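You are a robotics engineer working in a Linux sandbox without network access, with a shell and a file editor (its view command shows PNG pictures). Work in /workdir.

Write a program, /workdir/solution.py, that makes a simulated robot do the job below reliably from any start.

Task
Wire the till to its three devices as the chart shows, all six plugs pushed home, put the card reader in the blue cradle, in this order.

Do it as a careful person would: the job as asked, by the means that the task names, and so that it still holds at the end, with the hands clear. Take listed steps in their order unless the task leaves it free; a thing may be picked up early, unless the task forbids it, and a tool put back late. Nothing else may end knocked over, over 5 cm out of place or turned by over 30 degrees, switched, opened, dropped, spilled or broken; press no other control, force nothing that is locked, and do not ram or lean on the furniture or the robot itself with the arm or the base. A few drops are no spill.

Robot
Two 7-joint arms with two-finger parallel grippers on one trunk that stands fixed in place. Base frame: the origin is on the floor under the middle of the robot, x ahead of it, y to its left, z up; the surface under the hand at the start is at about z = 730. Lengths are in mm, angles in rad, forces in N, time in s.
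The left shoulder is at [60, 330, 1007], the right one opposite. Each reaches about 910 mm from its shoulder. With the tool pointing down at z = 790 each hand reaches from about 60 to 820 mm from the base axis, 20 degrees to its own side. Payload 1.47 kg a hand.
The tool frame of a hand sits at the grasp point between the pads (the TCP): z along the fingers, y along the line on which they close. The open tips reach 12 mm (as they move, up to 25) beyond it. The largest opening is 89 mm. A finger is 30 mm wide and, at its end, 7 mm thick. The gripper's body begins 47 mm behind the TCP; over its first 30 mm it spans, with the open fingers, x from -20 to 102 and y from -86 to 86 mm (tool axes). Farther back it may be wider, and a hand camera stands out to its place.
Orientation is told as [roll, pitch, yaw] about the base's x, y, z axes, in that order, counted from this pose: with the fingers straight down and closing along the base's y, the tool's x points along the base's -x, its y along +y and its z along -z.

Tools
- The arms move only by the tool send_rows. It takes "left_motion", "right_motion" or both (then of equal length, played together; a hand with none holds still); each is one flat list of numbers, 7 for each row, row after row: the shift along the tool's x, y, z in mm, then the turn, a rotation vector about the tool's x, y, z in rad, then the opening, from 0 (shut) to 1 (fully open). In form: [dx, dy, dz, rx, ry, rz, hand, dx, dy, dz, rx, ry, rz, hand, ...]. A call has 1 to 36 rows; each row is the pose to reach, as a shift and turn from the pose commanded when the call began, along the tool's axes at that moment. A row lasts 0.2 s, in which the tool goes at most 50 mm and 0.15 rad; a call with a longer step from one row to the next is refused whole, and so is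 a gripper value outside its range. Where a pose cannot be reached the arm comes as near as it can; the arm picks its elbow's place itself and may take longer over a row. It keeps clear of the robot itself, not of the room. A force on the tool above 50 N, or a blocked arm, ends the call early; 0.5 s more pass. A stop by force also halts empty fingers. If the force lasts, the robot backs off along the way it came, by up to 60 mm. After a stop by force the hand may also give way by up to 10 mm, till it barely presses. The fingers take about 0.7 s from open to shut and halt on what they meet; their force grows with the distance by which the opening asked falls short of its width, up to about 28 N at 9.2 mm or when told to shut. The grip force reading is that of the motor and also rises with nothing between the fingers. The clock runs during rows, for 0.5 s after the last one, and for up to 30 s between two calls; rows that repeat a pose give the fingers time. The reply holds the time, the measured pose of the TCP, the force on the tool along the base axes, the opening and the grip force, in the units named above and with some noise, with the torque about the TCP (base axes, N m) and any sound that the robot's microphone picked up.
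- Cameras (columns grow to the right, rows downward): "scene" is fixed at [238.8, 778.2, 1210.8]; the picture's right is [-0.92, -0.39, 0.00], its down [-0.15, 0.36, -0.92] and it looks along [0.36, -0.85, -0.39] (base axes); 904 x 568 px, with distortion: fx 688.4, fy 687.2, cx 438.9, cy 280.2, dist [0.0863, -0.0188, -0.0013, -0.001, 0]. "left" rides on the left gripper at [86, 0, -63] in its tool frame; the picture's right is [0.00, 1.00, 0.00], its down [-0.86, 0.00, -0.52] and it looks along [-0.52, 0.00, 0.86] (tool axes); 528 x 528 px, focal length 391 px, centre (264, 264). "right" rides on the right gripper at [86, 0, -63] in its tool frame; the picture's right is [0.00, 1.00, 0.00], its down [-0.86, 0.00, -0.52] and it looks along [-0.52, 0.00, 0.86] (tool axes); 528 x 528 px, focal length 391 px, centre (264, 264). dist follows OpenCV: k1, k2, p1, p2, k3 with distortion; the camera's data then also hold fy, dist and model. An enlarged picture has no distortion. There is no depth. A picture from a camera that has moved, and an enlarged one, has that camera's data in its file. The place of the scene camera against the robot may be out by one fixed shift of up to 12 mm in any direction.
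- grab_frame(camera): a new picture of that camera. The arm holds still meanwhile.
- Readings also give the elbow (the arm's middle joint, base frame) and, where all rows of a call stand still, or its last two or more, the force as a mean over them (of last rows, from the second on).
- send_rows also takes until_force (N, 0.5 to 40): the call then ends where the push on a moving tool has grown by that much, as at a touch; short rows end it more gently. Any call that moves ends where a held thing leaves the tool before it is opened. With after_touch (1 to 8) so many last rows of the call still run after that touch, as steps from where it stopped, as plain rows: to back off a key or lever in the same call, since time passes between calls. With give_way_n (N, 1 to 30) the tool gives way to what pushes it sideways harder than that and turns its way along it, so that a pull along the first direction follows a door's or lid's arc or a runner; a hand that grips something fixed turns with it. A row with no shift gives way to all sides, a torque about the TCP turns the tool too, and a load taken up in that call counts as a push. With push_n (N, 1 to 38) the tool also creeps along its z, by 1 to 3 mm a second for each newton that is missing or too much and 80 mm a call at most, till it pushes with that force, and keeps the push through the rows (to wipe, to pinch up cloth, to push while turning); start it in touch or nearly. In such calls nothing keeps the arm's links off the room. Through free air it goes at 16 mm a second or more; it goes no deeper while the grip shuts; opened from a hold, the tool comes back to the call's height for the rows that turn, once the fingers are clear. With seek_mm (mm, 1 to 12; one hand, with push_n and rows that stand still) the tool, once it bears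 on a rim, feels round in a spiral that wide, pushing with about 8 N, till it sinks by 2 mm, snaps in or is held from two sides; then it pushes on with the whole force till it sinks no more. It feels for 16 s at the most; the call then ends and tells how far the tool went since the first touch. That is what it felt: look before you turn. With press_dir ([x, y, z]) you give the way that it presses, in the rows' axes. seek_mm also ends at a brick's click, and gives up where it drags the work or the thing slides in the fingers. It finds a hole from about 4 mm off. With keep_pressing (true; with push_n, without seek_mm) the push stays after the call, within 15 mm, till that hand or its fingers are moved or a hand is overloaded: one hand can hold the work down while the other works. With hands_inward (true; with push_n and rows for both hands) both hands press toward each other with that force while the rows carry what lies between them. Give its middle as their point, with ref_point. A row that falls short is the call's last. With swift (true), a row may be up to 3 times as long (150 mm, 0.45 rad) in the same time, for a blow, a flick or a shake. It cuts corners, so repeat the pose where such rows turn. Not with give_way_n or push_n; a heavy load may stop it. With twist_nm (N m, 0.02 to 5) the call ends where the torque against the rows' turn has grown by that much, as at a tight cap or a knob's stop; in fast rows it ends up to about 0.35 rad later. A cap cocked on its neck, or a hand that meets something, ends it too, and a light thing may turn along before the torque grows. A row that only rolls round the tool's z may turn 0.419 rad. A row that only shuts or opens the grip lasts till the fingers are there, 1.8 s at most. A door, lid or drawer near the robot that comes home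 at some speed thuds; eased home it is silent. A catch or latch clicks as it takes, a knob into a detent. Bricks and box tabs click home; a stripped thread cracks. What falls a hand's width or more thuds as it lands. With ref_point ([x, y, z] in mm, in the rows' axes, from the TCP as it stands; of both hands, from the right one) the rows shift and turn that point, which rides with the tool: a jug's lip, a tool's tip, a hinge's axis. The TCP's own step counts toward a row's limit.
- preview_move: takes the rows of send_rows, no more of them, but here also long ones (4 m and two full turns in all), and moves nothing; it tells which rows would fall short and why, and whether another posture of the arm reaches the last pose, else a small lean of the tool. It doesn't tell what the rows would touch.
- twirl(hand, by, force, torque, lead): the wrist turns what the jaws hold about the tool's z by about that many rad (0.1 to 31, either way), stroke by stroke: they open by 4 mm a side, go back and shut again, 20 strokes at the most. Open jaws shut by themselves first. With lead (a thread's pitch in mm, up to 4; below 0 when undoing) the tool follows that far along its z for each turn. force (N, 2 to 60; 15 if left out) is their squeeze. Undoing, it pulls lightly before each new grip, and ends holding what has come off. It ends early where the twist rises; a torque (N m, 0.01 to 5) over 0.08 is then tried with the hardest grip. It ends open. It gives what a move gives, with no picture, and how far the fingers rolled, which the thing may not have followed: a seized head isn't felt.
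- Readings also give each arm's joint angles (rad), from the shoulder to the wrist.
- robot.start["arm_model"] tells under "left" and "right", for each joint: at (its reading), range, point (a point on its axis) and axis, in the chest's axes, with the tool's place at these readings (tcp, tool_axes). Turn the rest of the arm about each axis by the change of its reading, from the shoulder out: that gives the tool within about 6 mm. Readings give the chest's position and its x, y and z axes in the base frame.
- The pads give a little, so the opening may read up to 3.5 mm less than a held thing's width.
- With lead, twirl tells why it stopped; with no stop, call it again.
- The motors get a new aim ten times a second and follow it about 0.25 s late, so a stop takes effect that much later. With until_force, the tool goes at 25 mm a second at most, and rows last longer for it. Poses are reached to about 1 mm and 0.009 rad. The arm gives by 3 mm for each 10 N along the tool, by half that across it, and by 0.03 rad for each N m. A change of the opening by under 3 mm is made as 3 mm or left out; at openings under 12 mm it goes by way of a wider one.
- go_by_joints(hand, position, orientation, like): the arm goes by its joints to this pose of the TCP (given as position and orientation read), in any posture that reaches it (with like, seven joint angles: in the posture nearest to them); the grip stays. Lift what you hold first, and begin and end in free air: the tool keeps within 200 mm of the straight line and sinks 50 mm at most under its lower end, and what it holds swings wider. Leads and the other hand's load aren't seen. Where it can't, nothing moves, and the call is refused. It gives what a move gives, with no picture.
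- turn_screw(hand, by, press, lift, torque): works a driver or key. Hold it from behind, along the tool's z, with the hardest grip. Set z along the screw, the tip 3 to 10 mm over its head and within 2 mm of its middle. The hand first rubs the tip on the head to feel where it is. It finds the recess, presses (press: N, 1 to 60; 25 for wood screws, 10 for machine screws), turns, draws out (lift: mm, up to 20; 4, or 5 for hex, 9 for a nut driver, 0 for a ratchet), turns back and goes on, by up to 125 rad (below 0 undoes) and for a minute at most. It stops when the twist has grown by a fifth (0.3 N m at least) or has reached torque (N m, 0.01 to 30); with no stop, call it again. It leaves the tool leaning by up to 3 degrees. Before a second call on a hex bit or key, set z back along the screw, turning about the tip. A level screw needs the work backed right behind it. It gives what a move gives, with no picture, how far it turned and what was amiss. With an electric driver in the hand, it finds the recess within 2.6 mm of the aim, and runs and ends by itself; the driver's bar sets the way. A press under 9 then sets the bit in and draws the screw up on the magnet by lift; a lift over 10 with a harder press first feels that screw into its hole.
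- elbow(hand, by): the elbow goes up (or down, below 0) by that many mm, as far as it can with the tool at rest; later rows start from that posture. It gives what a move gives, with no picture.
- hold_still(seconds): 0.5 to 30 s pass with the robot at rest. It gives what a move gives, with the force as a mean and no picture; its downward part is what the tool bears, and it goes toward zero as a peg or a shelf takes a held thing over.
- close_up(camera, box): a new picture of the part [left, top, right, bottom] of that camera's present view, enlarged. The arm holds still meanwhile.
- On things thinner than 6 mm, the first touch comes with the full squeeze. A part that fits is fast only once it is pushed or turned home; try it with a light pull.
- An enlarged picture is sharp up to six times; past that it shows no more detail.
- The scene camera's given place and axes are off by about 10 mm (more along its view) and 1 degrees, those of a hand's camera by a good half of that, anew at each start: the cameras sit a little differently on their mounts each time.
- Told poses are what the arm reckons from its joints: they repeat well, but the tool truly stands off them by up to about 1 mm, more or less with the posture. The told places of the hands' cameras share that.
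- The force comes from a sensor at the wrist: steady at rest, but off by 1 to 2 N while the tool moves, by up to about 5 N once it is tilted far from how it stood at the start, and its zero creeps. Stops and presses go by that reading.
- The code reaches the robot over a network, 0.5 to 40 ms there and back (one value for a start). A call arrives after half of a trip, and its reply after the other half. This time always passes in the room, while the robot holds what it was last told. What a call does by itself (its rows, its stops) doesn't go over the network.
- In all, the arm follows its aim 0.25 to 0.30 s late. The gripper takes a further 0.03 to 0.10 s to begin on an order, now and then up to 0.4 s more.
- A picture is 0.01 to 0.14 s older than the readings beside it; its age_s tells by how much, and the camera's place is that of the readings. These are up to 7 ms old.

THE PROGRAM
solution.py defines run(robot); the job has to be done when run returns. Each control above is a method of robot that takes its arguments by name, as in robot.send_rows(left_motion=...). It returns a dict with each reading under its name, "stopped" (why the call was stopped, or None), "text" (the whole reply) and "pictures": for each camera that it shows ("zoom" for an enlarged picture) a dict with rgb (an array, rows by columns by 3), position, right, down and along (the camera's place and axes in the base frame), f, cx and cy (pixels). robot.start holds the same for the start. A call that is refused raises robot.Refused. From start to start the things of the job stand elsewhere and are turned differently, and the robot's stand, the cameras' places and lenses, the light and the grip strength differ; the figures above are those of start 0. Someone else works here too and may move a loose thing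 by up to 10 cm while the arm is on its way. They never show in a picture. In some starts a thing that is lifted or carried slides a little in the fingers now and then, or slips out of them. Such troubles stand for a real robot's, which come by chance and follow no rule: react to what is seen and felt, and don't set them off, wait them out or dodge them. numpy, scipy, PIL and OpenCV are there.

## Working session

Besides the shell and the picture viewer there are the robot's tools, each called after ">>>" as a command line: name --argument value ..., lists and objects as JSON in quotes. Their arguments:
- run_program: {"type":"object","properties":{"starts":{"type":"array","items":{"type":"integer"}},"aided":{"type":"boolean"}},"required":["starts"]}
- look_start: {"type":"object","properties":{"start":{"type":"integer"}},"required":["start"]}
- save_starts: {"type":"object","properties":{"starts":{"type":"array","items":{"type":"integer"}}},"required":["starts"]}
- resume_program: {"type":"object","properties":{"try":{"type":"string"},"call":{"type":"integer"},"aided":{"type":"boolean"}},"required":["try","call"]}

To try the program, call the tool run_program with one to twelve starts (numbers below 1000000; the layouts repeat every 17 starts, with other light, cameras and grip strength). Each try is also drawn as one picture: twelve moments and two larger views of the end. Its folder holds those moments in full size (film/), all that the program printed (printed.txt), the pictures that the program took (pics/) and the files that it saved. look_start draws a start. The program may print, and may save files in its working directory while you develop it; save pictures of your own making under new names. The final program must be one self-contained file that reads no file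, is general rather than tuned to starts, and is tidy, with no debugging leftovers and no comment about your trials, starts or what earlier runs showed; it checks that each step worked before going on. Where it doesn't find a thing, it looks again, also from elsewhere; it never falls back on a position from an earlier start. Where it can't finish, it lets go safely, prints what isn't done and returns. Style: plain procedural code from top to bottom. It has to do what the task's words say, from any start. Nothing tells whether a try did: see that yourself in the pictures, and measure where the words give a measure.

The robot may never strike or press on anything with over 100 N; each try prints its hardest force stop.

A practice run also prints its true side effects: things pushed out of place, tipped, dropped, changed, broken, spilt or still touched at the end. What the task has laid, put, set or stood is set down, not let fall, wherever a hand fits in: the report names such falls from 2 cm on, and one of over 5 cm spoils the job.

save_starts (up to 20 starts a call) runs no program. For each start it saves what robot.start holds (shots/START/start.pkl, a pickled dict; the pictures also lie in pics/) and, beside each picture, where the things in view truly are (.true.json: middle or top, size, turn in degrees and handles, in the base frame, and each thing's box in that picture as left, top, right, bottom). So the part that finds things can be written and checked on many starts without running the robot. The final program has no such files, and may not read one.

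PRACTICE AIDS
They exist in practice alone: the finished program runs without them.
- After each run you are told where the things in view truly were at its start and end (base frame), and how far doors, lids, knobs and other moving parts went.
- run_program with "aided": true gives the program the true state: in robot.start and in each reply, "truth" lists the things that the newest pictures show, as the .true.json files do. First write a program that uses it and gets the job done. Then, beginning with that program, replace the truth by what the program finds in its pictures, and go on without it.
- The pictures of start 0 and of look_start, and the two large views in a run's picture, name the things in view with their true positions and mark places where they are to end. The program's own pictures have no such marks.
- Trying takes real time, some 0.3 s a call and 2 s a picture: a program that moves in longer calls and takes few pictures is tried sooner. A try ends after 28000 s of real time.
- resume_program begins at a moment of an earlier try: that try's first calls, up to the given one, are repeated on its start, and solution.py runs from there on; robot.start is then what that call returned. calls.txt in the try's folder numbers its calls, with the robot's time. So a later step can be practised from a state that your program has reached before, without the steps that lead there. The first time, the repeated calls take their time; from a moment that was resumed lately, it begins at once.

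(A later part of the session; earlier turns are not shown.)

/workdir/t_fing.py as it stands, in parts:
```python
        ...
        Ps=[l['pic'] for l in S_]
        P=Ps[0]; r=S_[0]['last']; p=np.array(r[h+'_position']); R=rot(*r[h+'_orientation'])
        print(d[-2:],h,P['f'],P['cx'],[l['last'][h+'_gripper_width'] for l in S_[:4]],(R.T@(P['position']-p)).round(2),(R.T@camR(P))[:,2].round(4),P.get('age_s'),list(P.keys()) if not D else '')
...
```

View /workdir/v/a.png

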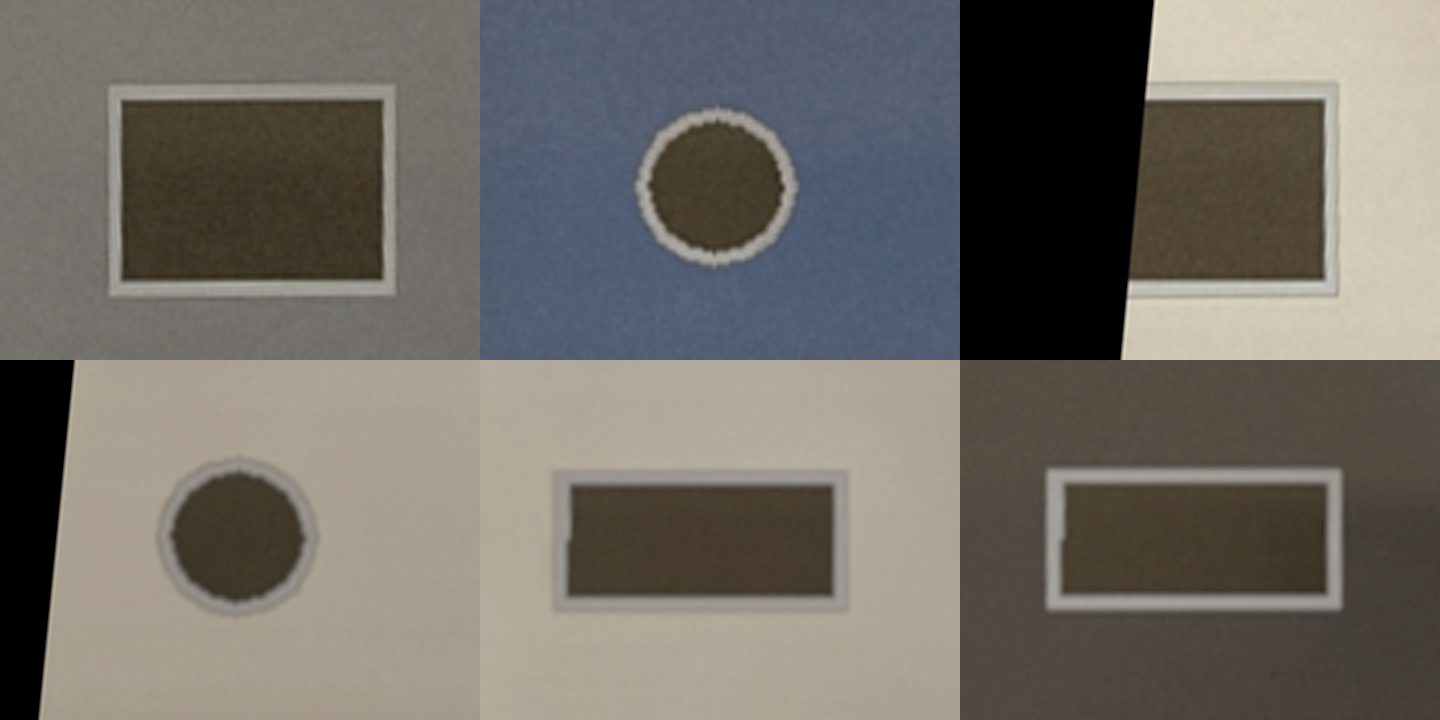

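```bash
cd /workdir && cat > src/a_head.py <<'E'
"""Wire the till to its printer, cradle and scanner, then lay the card reader in the cradle.

Lengths are in mm, angles in rad, forces in N. A pose is a pair (position, axes), with the
axes as the columns of a matrix. Plugs and the reader have x along their length and z up.
"""
import itertools

import cv2
import numpy as np
from scipy import ndimage, special
from scipy.optimize import least_squares
from scipy.spatial.transform import Rotation

# The leads as the chart shows them: the device each one serves, its plugs and its sockets.
LEADS = {
    "blue": {"device": "printer", "width": 19.0, "tip": 9.0, "cable": 330.0, "hole": (13.1, 5.6), "corner": 0.1},
    "red": {"device": "cradle", "width": 15.0, "tip": 10.0, "cable": 330.0, "hole": (6.5, 6.5), "corner": 3.25},
    "yellow": {"device": "scanner", "width": 19.0, "tip": 13.0, "cable": 400.0, "hole": (13.1, 9.0), "corner": 0.1},
}
PLUG_LENGTH, PLUG_HEIGHT, PLUG_ROUNDING, SLEEVE_LENGTH = 30.0, 15.0, 2.8, 10.0
SOCKET_HEIGHT, SOCKET_RIM = 24.0, 0.75
READER_SIZE = np.array([118.0, 56.0, 28.0])

X, Y, Z = np.eye(3)
TOOL_DOWN = np.diag([-1.0, 1.0, -1.0])
SIDE = {"left": 1, "right": -1}
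CAMERA_PLACE = np.array([86.2, 0.0, -63.3])
CAMERA_AXES = np.array([[0, 1, 0], [-0.8556, 0, -0.5177], [-0.5177, 0, 0.8556]]).T
# Straight pieces of one open finger's outline in the tool frame; the other is its mirror image.
FINGER_EDGES = np.array([
    [[9.0, 44.4, 10.85], [-10.0, 44.4, 10.85]],
    [[-14.32, 44.4, 6.0], [-14.32, 44.4, -14.0]],
    [[15.4, 51.6, 10.0], [15.4, 51.6, 0.0]],
    [[15.4, 47.0, 11.0], [15.4, 49.5, 11.0]],
])

state = {}


# ---------------------------------------------------------------- geometry

def turned(yaw, pitch=0.0, roll=0.0):
    return Rotation.from_euler("xyz", [roll, pitch, yaw]).as_matrix()


def tool_axes(yaw, lean=0.0):
    """Fingers down, closing across the heading `yaw`, their tips leaning ahead by `lean`."""
    return turned(yaw, -lean) @ TOOL_DOWN


def heading(direction):
    return float(np.arctan2(direction[1], direction[0]))


def unit(vectors):
    return vectors / (np.linalg.norm(vectors, axis=-1, keepdims=True) + 1e-9)


def compose(outer, inner):
    return outer[0] + outer[1] @ inner[0], outer[1] @ inner[1]


def inverse(pose):
    return -pose[1].T @ pose[0], pose[1].T


def shifted(pose, shift):
    return pose[0] + shift, pose[1]


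def angle_between(axes, other):
    return float(np.linalg.norm(cv2.Rodrigues(axes.T @ other)[0]))


def box_distance(points, half, rounding=0.0):
    """Signed distance of points from a rounded box about the origin."""
    outside = np.abs(points) - half + rounding
    return np.linalg.norm(np.maximum(outside, 0), axis=-1) + np.minimum(outside.max(axis=-1), 0) - rounding


E
cat > src/c_camera.py <<'E'
# ---------------------------------------------------------------- cameras

def mounted(pose, fix):
    """A camera's told pose with its mounting error (mm, mrad) taken out."""
    return compose(pose, (fix[:3], cv2.Rodrigues(fix[3:6] / 1000)[0]))


def as_view(hand, picture):
    left, _, right = np.linalg.svd(np.array([picture["right"], picture["down"], picture["along"]]).T)
    return {"hand": hand, "rgb": picture["rgb"].astype(np.float32), "f": picture["f"],
            "centre": np.array([picture["cx"], picture["cy"]]) - 0.5,
            "told": (np.array(picture["position"], float), left @ right)}


def camera_pose(view):
    return mounted(view["told"], state["camera_fix"][view["hand"]])


def pixels(view, points, pose=None):
    place, axes = pose or camera_pose(view)
    local = (points - place) @ axes
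    return view["centre"] + view["f"] * local[..., :2] / np.maximum(local[..., 2:], 1.0)


def rays(view, spots):
    flat = (spots - view["centre"]) / view["f"]
    return unit(np.concatenate([flat, np.ones_like(flat[..., :1])], axis=-1) @ camera_pose(view)[1].T)


def sample(image, spots):
    spots = spots.astype(np.float32)
    return cv2.remap(image, spots[..., 0], spots[..., 1], cv2.INTER_LINEAR)


def in_picture(view, spots, margin=2):
    return np.all((spots >= margin) & (spots < np.array(view["rgb"].shape[1::-1]) - 1 - margin), axis=-1)


def finger_outline(view, fix):
    """Ends and outward normals of the fingers' edges in the picture."""
    pose = mounted((CAMERA_PLACE, CAMERA_AXES), fix)
    ends = pixels(view, np.concatenate([FINGER_EDGES, FINGER_EDGES * [1, -1, 1]]), pose)
    inner = pixels(view, np.repeat([[3.0, 46.0, 0.0], [3.0, -46.0, 0.0]], len(FINGER_EDGES), axis=0), pose)
    normals = unit(ends[:, 1] - ends[:, 0])[:, ::-1] * [1, -1]
    return ends, normals * np.sign(np.sum(normals * (ends.mean(axis=1) - inner), axis=1))[:, None]


def calibrate_camera(views):
    """Mounting error of a hand camera from where the open fingers stand in its pictures, or None."""
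    brightest = np.sort([view["rgb"].mean(axis=2) for view in views], axis=0)[-2:].mean(axis=0)
    brightest = cv2.GaussianBlur(brightest, (0, 0), 0.7)
    fix = np.zeros(7)
    for reach in (40, 30, 20, 10, 6, 5):
        ends, normals = finger_outline(views[0], fix)
        steps = np.arange(-reach, reach, 0.25)
        found = []
        for edge, ((start, end), normal) in enumerate(zip(ends, normals)):
            lines = np.linspace(start, end, int(np.linalg.norm(end - start) / 2) + 2)[:, None] + steps[:, None] * normal
            profiles = sample(brightest, np.clip(lines, 0, len(brightest) - 1))
            slopes = ndimage.gaussian_filter1d(profiles, 2.5, axis=1, order=1)
            peaks = np.argmax(slopes / (ndimage.minimum_filter1d(profiles, 17, axis=1) + 15), axis=1)
            for line, slope, peak in zip(lines, slopes, peaks):
                if slope[peak] > 0.5 and 10 < peak < len(steps) - 11 and in_picture(views[0], line[peak], 4):
                    weights = np.maximum(slope[peak - 10:peak + 11] - 0.3 * slope[peak], 0)
                    found.append([edge, *(weights @ line[peak - 10:peak + 11] / weights.sum())])
        if len(found) < 30:
            return None
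        edges, spots = np.array(found)[:, 0].astype(int), np.array(found)[:, 1:]

        def misfit(trial):
            ends, normals = finger_outline(views[0], trial)
            across = np.sum((spots - ends[edges, 0]) * normals[edges], axis=1) - trial[6]
            return np.r_[across, trial / [6, 6, 6, 10, 10, 10, 0.2] * reach / 25]

        fix = least_squares(misfit, fix, loss="soft_l1", f_scale=reach / 25).x
    return fix[:6] if np.sum(np.abs(misfit(fix)) < 0.5) > 100 else None


E
cat > src/d_sockets.py <<'E'
# ---------------------------------------------------------------- sockets

def socket_layers(colour, across, up, blur):
    """Shares of hole, rim and face at these offsets from a socket's middle."""
    lead = LEADS[colour]
    distance = box_distance(np.stack([across, up], axis=-1), np.array(lead["hole"]) / 2, lead["corner"])
    hole, within_rim = special.ndtr(-distance / blur), special.ndtr((SOCKET_RIM - distance) / blur)
    return np.stack([hole, within_rim - hole, 1 - within_rim], axis=-1)


def socket_patch(colour, step, margin):
    half = np.round((np.array(LEADS[colour]["hole"]) / 2 + margin) / step).astype(int)
    return np.meshgrid(np.arange(-half[0], half[0] + 1) * step, np.arange(-half[1], half[1] + 1) * step)


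def socket_templates(colour, step, blur, margin):
    """The socket's look on a dark, a grey and a light face."""
    layers = socket_layers(colour, *socket_patch(colour, step, margin), blur)
    return [(layers @ [0, 1, face]).astype(np.float32) for face in (0.1, 0.45, 1.1)]


def likeness(image, template, grain):
    """Normalised correlation round each pixel; contrast below `grain` counts for little."""
    size = template.shape[::-1]
    kernel = template - template.mean()
    spread = cv2.blur(image * image, size) - cv2.blur(image, size) ** 2
    product = cv2.filter2D(image, -1, kernel / np.linalg.norm(kernel))
    return product / np.sqrt(template.size * (np.maximum(spread, 0) + grain ** 2))


def face_grid(x, across, up):
    return np.stack(np.broadcast_arrays(x, across[None, :], up[:, None]), axis=-1)


def sweep_for_sockets(views):
    """Best likeness to each kind of socket, and its height, over depth and place along the counter."""
    step = 0.8
    depths, across, up = np.arange(540, 820, 2.0), np.arange(-640, 760, step), np.arange(730, 780, step)
    templates = {colour: socket_templates(colour, step, 0.6, 4.0) for colour in LEADS}
    greys = [view["rgb"].mean(axis=2) for view in views]
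    scores = {colour: np.zeros((len(depths), len(across))) for colour in LEADS}
    heights = {colour: np.zeros((len(depths), len(across))) for colour in LEADS}
    for row, x in enumerate(depths):
        best = {colour: np.zeros((3, len(up), len(across)), np.float32) for colour in LEADS}
        for view, grey in zip(views, greys):
            seen = np.flatnonzero(in_picture(view, pixels(view, face_grid(x, across, up[[len(up) // 2]])))[0])
            if len(seen) < 40:
                continue
            part = slice(seen[0], seen[-1])
            strip = sample(grey, pixels(view, face_grid(x, across[part], up)))
            for colour in LEADS:
                score = np.max([likeness(strip, template, 3.0) for template in templates[colour]], axis=0)
                for rank in best[colour][:, :, part]:
                    rank[...], score = np.maximum(rank, score), np.minimum(rank, score)
        for colour in LEADS:
            agreed = best[colour].mean(axis=0)[8:-8]
            scores[colour][row], heights[colour][row] = agreed.max(axis=0), up[8:-8][agreed.argmax(axis=0)]
    return depths, across, scores, heights


def socket_misfit(view, grey, colour, middle, blur):
    """What the socket's pattern leaves unexplained in a picture, and the levels of hole, rim and face."""
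    across, up = socket_patch(colour, 0.3, 3.0)
    spots = pixels(view, middle + across[..., None] * Y + up[..., None] * Z)
    values = sample(grey, spots).ravel().astype(float)
    layers = socket_layers(colour, across, up, blur).reshape(-1, 3)
    levels = np.linalg.lstsq(layers, values, rcond=None)[0]
    return (values - layers @ levels) / (np.linalg.norm(values - values.mean()) + 30), levels


def refine_socket(views, colour, middle):
    """A socket's place from all pictures that show it, and how light its face is against its rim."""
    shown = []
    for view in views:
        grey = view["rgb"].mean(axis=2)
        if in_picture(view, pixels(view, middle), 15):
            left_over, levels = socket_misfit(view, grey, colour, middle, 0.7)
            if np.linalg.norm(left_over) < 0.8 and levels[1] > levels[0] + 10:
                shown.append((view, grey))
    if len(shown) < 2:
        return None
    fit = least_squares(lambda shift: np.concatenate([socket_misfit(*pair, colour, middle + shift - 10, 0.6)[0] for pair in shown]),
                        np.full(3, 10.0), diff_step=0.02, max_nfev=15)
    middle = middle + fit.x - 10
    levels = np.median([socket_misfit(*pair, colour, middle, 0.6)[1] for pair in shown], axis=0)
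    print('socket', colour, middle.round(2), len(shown), round(float(np.sqrt(2 * fit.cost / len(shown))), 2), levels.round())  #D
    return middle, levels[2] / max(levels[0], 1.0)


E
cat > tlib.py <<'E'
import pickle,glob,time,sys
for f in sorted(glob.glob('/workdir/src/[a-y]_*.py')): exec(open(f).read())
def load(d): return pickle.load(open(d+'/log.pkl','rb'))
def setup(L,pre='far'):
    state['camera_fix']={}
    for l in L: l['v']=as_view(l['hand'],l['pic'])
    for h in SIDE: state['camera_fix'][h]=calibrate_camera([l['v'] for l in L if l['name']==pre+h])
def truth(L,name): return [t for t in L[-1]['r']['truth'] if t['name']==name]
E
cat > t_sock.py <<'E'
exec(open('tlib.py').read())
F=pickle.load(open('fing005.pkl','rb'))
for d in sorted(glob.glob('runs/005_*')):
    L=load(d); setup(L); c=np.array(truth(L,'blue cradle')[0]['top'])-[88,0,6]
    print(d,c,[(state['camera_fix'][h]-F[d[-2:],h]).round(1) for h in SIDE])
    V=[l['v'] for l in L if l['name'].startswith('far')]
    t=time.time(); depths,across,scores,heights=sweep_for_sockets(V); print(round(time.time()-t,1))
    for col in LEADS:
        s=scores[col].copy(); o=[]
        for k in range(4):
            i,j=np.unravel_index(s.argmax(),s.shape); o.append('%.2f %s'%(s[i,j],(np.array([depths[i],across[j],heights[col][i,j]])-c).round().astype(int))); s[:,max(0,j-25):j+25]=0
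        print(col,' | '.join(o))
E
python t_sock.py
```

```text
runs/005_start18 [ 655. -265.  754.] [array([-0. , -0. ,  0. , -0.3,  0.3, -0.1]), array([-0.1,  0.2, -0.1,  1.7,  1. , -0.2])]
31.8
blue 0.97 [  1 291  -1] | 0.86 [  1 506  -1] | 0.81 [ -1 139   1] | 0.77 [  1 312  18]
red 0.96 [ -1 215   1] | 0.77 [-1 -1  1] | 0.75 [  9 291  -9] | 0.73 [  1 497  18]
yellow 0.97 [ -1 139   0] | 0.81 [  1 290  -1] | 0.71 [151 -28  12] | 0.65 [145  26  14]
runs/005_start20 [ 705. -215.  754.] [array([ 0. ,  0. , -0. ,  0.2, -0.2,  0.1]), array([-0.1,  0.1, -0. ,  0.7,  0.5, -0.2])]
30.4
blue 0.98 [ -1 290   1] | 0.88 [ -1 505   1] | 0.87 [  -1 -130    1] | 0.84 [ -1 140   2]
red 0.95 [ -1 215   2] | 0.80 [-1  0  2] | 0.78 [ -1 497  19] | 0.76 [ -1 524  19]
yellow 0.98 [ -1 140   2] | 0.93 [  -1 -130    2] | 0.81 [ -1 289   2] | 0.66 [  1 119  18]
runs/005_start21 [ 655. -215.  754.] [array([-0. , -0. , -0. , -0.1,  0.3, -0.1]), array([-0. , -0.1,  0. , -0.8,  0.2,  0. ])]
30.2
blue 0.98 [  1 290  -1] | 0.87 [ -1 506   1] | 0.81 [  1 312  18] | 0.80 [  1 140  -2]
red 0.89 [  1 215  -2] | 0.74 [ -1 525  19] | 0.73 [  1 497  18] | 0.72 [  7 286  -6]
yellow 0.93 [  1 140  -2] | 0.87 [  -3 -129    1] | 0.82 [  1 290  -1] | 0.68 [153 -26   9]
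runs/005_start23 [655.  35. 754.] [array([ 0.2,  0.1, -0.1,  0.9, -1.7,  0.7]), array([-0.1,  0. , -0. ,  0.1,  1. , -0.1])]
29.5
blue 0.97 [  1 290   0] | 0.81 [  1 140   0] | 0.81 [   1 -131    0] | 0.76 [  1 311  18]
red 0.95 [ -1 215   2] | 0.85 [ 1 -1 -1] | 0.74 [   1 -140   18] | 0.72 [   1 -113   18]
yellow 0.96 [  1 139   0] | 0.94 [   1 -131   -1] | 0.81 [ -1 291   1] | 0.68 [145 -28  15]
runs/005_start27 [ 655. -165.  754.] [array([ 0.1, -0. ,  0. , -0.2, -0.5,  0.2]), array([-0. ,  0. , -0. ,  0.2,  0.2,  0. ])]
29.9
blue 0.96 [ -1 291   1] | 0.89 [  -1 -130   -2] | 0.85 [ -1 140  -1] | 0.83 [ -1 504   2]
red 0.95 [ -1 215  -1] | 0.82 [-1  0 -1] | 0.72 [  1 496  18] | 0.72 [  -1 -138   17]
yellow 0.96 [ -1 140  -1] | 0.92 [  -1 -130   -2] | 0.81 [ -1 291   1] | 0.72 [147 -25  11]
runs/005_start28 [ 705. -215.  754.] [array([ 0.1,  0. , -0. ,  0.7, -0.7,  0.6]), array([-0.1,  0.1, -0. ,  1.4,  0.5, -0.4])]
32.4
blue 0.96 [  5 289  -4] | 0.85 [  -3 -131    1] | 0.83 [ -1 138   0] | 0.81 [  5 313  14]
red 0.93 [ -1 213   0] | 0.78 [ 3 -1 -3] | 0.70 [  1 498  18] | 0.68 [  -3 -139   19]
yellow 0.96 [ -1 138   0] | 0.92 [  -3 -131    1] | 0.82 [  5 289  -4] | 0.68 [  5 117  15]
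runs/005_start30 [705. -65. 754.] [array([-0. , -0. , -0. ,  0. ,  0.2,  0. ]), array([ 0. , -0.1,  0. , -0.8, -0.2,  0. ])]
31.0
blue 0.96 [  1 289  -1] | 0.85 [ -1 139   1] | 0.83 [  1 311  18] | 0.79 [  -1 -132   -2]
red 0.95 [  1 214  -1] | 0.81 [-1 -2 -2] | 0.75 [  -1 -141   17] | 0.75 [  -1 -113   17]
yellow 0.97 [ -1 137  -2] | 0.92 [  -1 -132   -2] | 0.83 [ -1 290   1] | 0.71 [ -1 311  19]
runs/005_start32 [ 705. -115.  754.] [array([-0. ,  0. , -0. ,  0.4,  0.2,  0. ]), array([-0.4,  0.4, -0.2,  4.4,  2.9, -0.9])]
30.7
blue 0.97 [ -1 291   1] | 0.89 [  -1 -130    0] | 0.86 [  1 141  -1] | 0.83 [  1 312  18]
red 0.96 [  1 215  -1] | 0.74 [-1  0  0] | 0.70 [  -1 -128    0] | 0.70 [  1 497  18]
yellow 0.96 [  1 141  -1] | 0.89 [  -1 -130    0] | 0.84 [  1 290  -2] | 0.75 [  1 120  18]
```

```bash
cd /workdir && python - <<'E'
s=open('src/d_sockets.py').read()
a=s.index('def sweep_for_sockets'); b=s.index('def socket_misfit')
s=s[:a]+'''def find_till(views):
    """Sweep an upright plane through the room for the till's three sockets; gives the middle one's place."""
    step = 1.25
    across, up = np.arange(-500, 760, step), np.arange(725, 785, step)
    templates = {colour: socket_templates(colour, step, 0.8, 4.0)[-1] for colour in LEADS}
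    greys = [view["rgb"].mean(axis=2) for view in views]
    best_score, best_place = 0.0, None
    for x in np.arange(520, 840, 3.0):
        scores = {colour: np.zeros((len(up), len(across))) for colour in LEADS}
        for view, grey in zip(views, greys):
            seen = np.flatnonzero(in_picture(view, pixels(view, face_grid(x, across, up[[len(up) // 2]])))[0])
            if len(seen) > 40:
                part = slice(seen[0], seen[-1])
                strip = sample(grey, pixels(view, face_grid(x, across[part], up)))
                for colour in LEADS:
                    scores[colour][:, part] += np.maximum(likeness(strip, templates[colour], 5.0), 0) ** 6
        together = np.prod([np.roll(scores[colour], -round(SOCKET_ROW[colour, "till"] / step), axis=1) for colour in LEADS], axis=0)
        row, column = np.unravel_index(together.argmax(), together.shape)
        if together[row, column] > best_score:
            best_score, best_place = together[row, column], np.array([x, across[column], up[row]])
    print('till', best_place, round(best_score ** (1 / 3), 2))  #D
    return best_place if best_score > 0.5 else None


'''+s[b:]
open('src/d_sockets.py','w').write(s)
s=open('src/a_head.py').read()
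s=s.replace('SOCKET_HEIGHT, SOCKET_RIM','''# The devices stand in a row with their sockets toward the robot: mm to the left of the till's middle socket.
SOCKET_ROW = {("blue", "printer"): 290.0, ("blue", "till"): 75.0, ("red", "till"): 0.0,
              ("yellow", "till"): -75.0, ("red", "cradle"): -215.0, ("yellow", "scanner"): -345.0}
SOCKET_HEIGHT, SOCKET_RIM''',1)
open('src/a_head.py','w').write(s)
E
cat > t_sock.py <<'E'
exec(open('tlib.py').read())
pr=print
for d in sorted(glob.glob(sys.argv[1])):
    L=load(d); setup(L); c=np.array(truth(L,'blue cradle')[0]['top'])-[88,-215,6]
    V=[l['v'] for l in L if l['name'].startswith('far')]
    t=time.time(); p=find_till(V); print(d,p-c,round(time.time()-t,1))
    print=lambda *a:None
    for h in SIDE:
      for pre in ('far','near'):
        o=[]
        for (col,dev),dy in SOCKET_ROW.items():
            r=refine_socket([l['v'] for l in L if l['name']==pre+h],col,c+dy*Y)
            o.append('%5.1f%5.1f%5.1f'%tuple(r[0]-c-dy*Y) if r else ' '*15)
        pr(h[0],pre[0],'|'.join(o))
    print=pr
E
python t_sock.py 'runs/005_*'
```

```text
till [655.   -50.   753.75] 3.09
runs/005_start18 [ 0.    0.   -0.25] 5.9
l f   0.3  1.0 -0.2|               |               |               |               |               
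l n                | -0.5  0.5  0.5| -0.2  0.7  0.2| -0.0  0.7  0.1|               |               
r f                |  0.1 -0.4 -0.1| -0.0 -0.4 -0.4| -0.3 -0.5 -0.4| -2.4 -0.1  2.0|               
r n                |               |               | -0.5 -0.7  0.1| -0.9 -0.2  0.3| -2.2  0.8  1.2
till [706.     0.   753.75] 2.87
runs/005_start20 [ 1.    0.   -0.25] 5.8
l f  -0.9  0.4  0.7| -0.9  0.7  0.4|               |               |               |               
l n                | -0.4  0.5  0.5| -0.5  0.5  0.5| -0.7  0.6  0.5|               |               
r f                | -0.1 -0.1  0.8| -0.3 -0.1  0.9| -0.6 -0.1  0.9| -0.7  0.1  1.0| -1.0  0.4  1.2
r n                |               |               | -1.1 -1.4  1.5| -0.6  0.1  0.6| -1.2  0.5  1.0
till [655.     0.   753.75] 1.98
runs/005_start21 [ 0.    0.   -0.25] 5.6
l f  -0.4  0.9  0.4|  0.1  0.6 -0.5|               |               |               |               
l n                | -1.3  0.0  0.8| -1.1  0.4  0.6| -1.1  0.7  0.6|               |               
r f                |               |  0.5  0.3 -1.0|  0.3 -0.0 -0.8|               |               
r n                |               |               |               |               |               
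till [655.   250.   753.75] 2.56
runs/005_start23 [ 0.    0.   -0.25] 5.5
l f  -0.5  0.2  0.3| -0.9 -0.0  1.2| -0.8  0.1  1.1|  0.6  0.0  0.2| -0.1  0.1  0.5|               
l n                |  0.9  0.3 -0.3|  0.2  0.3  0.1|  0.3  0.2 -0.1|               |               
r f                |               |               |               |               | -0.0 -1.1  0.2
r n                |               |               |  0.2 -1.0 -0.3|               | -2.2  0.8  2.2
till [655.   50.  752.5] 2.05
runs/005_start27 [ 0.   0.  -1.5] 6.0
l f   0.6  0.1 -0.4| -0.1  0.0  0.1|  0.1 -0.1 -0.4|               |               |               
l n                | -0.2 -0.5 -0.3| -0.9 -0.5  0.2| -1.1 -0.0  0.3|               |               
r f                |               | -1.3 -0.2 -0.6| -1.3 -0.1 -0.6|               |  0.6 -0.3 -2.6
r n                |               |               | -1.1 -0.5 -0.6|               | -1.3  0.2 -0.2
till [706.    -1.25 752.5 ] 2.12
runs/005_start28 [ 1.   -1.25 -1.5 ] 6.0
l f                |  1.8  1.2 -1.5|               |               |               |               
l n                | -0.7  1.0 -0.6| -0.6  1.1 -0.7| -0.6  1.2 -0.7|               |               
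r f                |  0.6 -1.7 -1.3| -0.4 -1.7 -0.5| -0.5 -1.9 -0.4|               | -1.8 -1.3  0.3
r n                |               |               |               |               |               
till [706.   148.75 753.75] 2.25
runs/005_start30 [ 1.   -1.25 -0.25] 6.0
l f   0.3 -0.3 -0.5| -0.7 -0.7  0.5|  0.1 -1.0  0.2|  0.1 -1.2  0.3|               |               
l n                |  0.0 -0.3  0.3| -0.2 -0.3  0.4| -0.4 -0.3  0.6|               |               
r f                |               |               |               |               |               
r n                |               |               |               |               |               
till [706.  100.  752.5] 3.11
runs/005_start32 [ 1.   0.  -1.5] 5.9
l f  -0.6  0.1  0.3| -0.4  0.5  0.3|  0.7  0.2 -0.4|               |               |               
l n                |  0.4  0.0 -0.3|  0.6 -0.0 -0.4|  0.8 -0.2 -0.5|               |               
r f                |               |  3.5  1.8 -2.8|  1.6  0.7 -1.6|  0.2  0.3 -0.8| -0.5  0.3 -0.0
r n                |               |               |  2.0  1.0 -1.9|  1.5 -0.1 -1.2|  1.1 -0.8 -0.9
```

```bash
cd /workdir && cat > t_col.py <<'E'
exec(open('tlib.py').read())
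A={}
for d in sorted(glob.glob('runs/005_*')):
    L=load(d); setup(L); c=np.array(truth(L,'blue cradle')[0]['top'])
    for h in SIDE:
        v=[l['v'] for l in L if l['name']=='top'+h][0]; wood=np.median(v['rgb'][50:230].reshape(-1,3),0)
        for l in L:
            if l['hand']!=h or l['name'][:3]=='far': continue
            v=l['v']; n=v['rgb']/wood
            def add(k,P):
                uv=pixels(v,P); ok=in_picture(v,uv)&(uv[:,1]<325)
                if ok.sum()>3: A.setdefault(k,[]).append(np.median(sample(n,uv[ok][None])[0],0))
            for t in l['r']['truth']:
                if 'plug' in t['name']:
                    R=turned(np.radians(t['yaw']+90)); add(t['name'],np.array(t['centre'])+np.array([[a,b,7.5] for a in (-8,0,8) for b in (-3,3)])@R.T)
            add('cradle',c+np.array([[a,b,0] for a in (0,20,40) for b in (-10,10)]))
            add('cradlef',c+np.array([[-88,b,a] for a in (-22,-18,-14) for b in (-20,20)]))
            add('till',c+np.array([[-88,180+b,a] for a in (-22,-18,-14) for b in (-10,10)]))
            for dx in (-100,-130,-200,-280):
              for dy in range(-100,600,60): add('wood',c+np.array([[dx+a,dy+b,-30] for a in (-3,0,3) for b in (-3,3)]))
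for k,a in A.items():
    a=np.array(a); f=np.c_[a.mean(1),a[:,1]/a[:,0],a[:,2]/a[:,1],a[:,0]/a[:,2]]
    print(k,len(a),*[np.percentile(f[:,i],[0,5,50,95,100]).round(2) for i in range(4)])
E
python t_col.py
```

```text
yellow plug 48 [0.59 0.72 0.99 1.16 1.22] [0.93 0.94 0.95 1.07 1.54] [0.29 0.3  0.37 0.94 1.73] [0.38 1.17 2.84 3.55 3.59]
red plug 65 [0.48 0.52 0.63 0.76 1.4 ] [0.34 0.35 0.39 0.56 1.62] [1.12 1.16 1.21 1.25 2.01] [0.31 1.56 2.13 2.43 2.48]
till 41 [0.73 0.8  0.9  1.1  1.16] [1.05 1.06 1.08 1.09 1.1 ] [1.11 1.12 1.17 1.19 1.2 ] [0.76 0.77 0.8  0.84 0.84]
wood 1080 [0.29 0.66 0.88 1.11 1.39] [0.36 0.95 0.98 1.01 1.8 ] [0.35 0.92 0.97 1.04 2.39] [0.23 0.96 1.05 1.16 3.01]
blue plug 17 [0.78 0.82 0.92 1.05 1.09] [1.59 1.63 1.77 1.98 1.98] [2.18 2.22 2.31 2.55 2.56] [0.2  0.2  0.24 0.27 0.29]
cradlef 34 [0.4  0.41 0.49 0.53 0.55] [1.25 1.31 1.39 1.51 1.51] [1.69 1.7  1.86 1.95 1.99] [0.34 0.34 0.39 0.45 0.48]
cradle 5 [0.57 0.58 0.65 0.69 0.69] [1.57 1.57 1.59 1.63 1.63] [1.92 1.93 1.97 2.02 2.02] [0.3  0.3  0.32 0.33 0.33]
```

```bash
cd /workdir && cat >> tlib.py <<'E'
def rect(v,o,a,b,na,nb,s,grid=10,gam=.7):
    A,B=np.meshgrid(np.arange(-na,na,s),np.arange(-nb,nb,s))
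    im=sample(v['rgb'],pixels(v,np.array(o,float)+A[...,None]*np.array(a)+B[...,None]*np.array(b))); im=(255*(im/255)**gam).astype('u1')
    if grid:
        for g in np.arange(-(na//grid)*grid,na,grid):
            u=int(round((g+na)/s)); im[::6,u]=(0,255,0); cv2.putText(im,'%g'%g,(u,10),0,.35,(255,0,255))
        for g in np.arange(-(nb//grid)*grid,nb,grid):
            u=int(round((g+nb)/s)); im[u,::6]=(0,255,0); cv2.putText(im,'%g'%g,(0,u),0,.35,(255,0,255))
    return im
def save(ims,n,name='v/a.png'):
    ims=list(ims)
    while len(ims)%n: ims.append(ims[0]*0)
    cv2.imwrite(name,np.vstack([np.hstack(ims[i:i+n]) for i in range(0,len(ims),n)]).astype('u1')[:,:,::-1])
E
python - <<'E'
exec(open('tlib.py').read())
ims=[]
for d,k in (('20','far'),('28','top')):
    L=load('runs/005_start'+d); setup(L); t=truth(L,'card reader')[0]; print(t)
    v=[l['v'] for l in L if l['name']==k+'right'][1 if k=='far' else 0]; R=turned(np.radians(t['yaw']+90))
    ims.append(rect(v,np.array(t['centre'])+14*Z,R[:,0],-R[:,1],70,40,.17))
L=load('runs/005_start20'); setup(L); v=[l['v'] for l in L if l['name']=='nearright'][1]; c=np.array(truth(L,'blue cradle')[0]['top'])
ims.append(cv2.resize(rect(v,c+8*Z,X,-Y,105,60,.25),ims[0].shape[1::-1]))
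ims.append(cv2.resize(rect(v,c,X,-Y,105,60,.25),ims[0].shape[1::-1]))
save(ims,2)
E
```

```text
{'name': 'card reader', 'centre': [654.0, -432.0, 744.0], 'size': [56.0, 118.0, 28.0], 'yaw': 90.0, 'tilt': 0, 'foot_top_z': [730.0, 758.0]}
{'name': 'card reader', 'centre': [571.0, -388.0, 747.0], 'size': [56.0, 118.0, 28.0], 'yaw': -96.0, 'tilt': 2, 'foot_top_z': [730.0, 764.0]}
```

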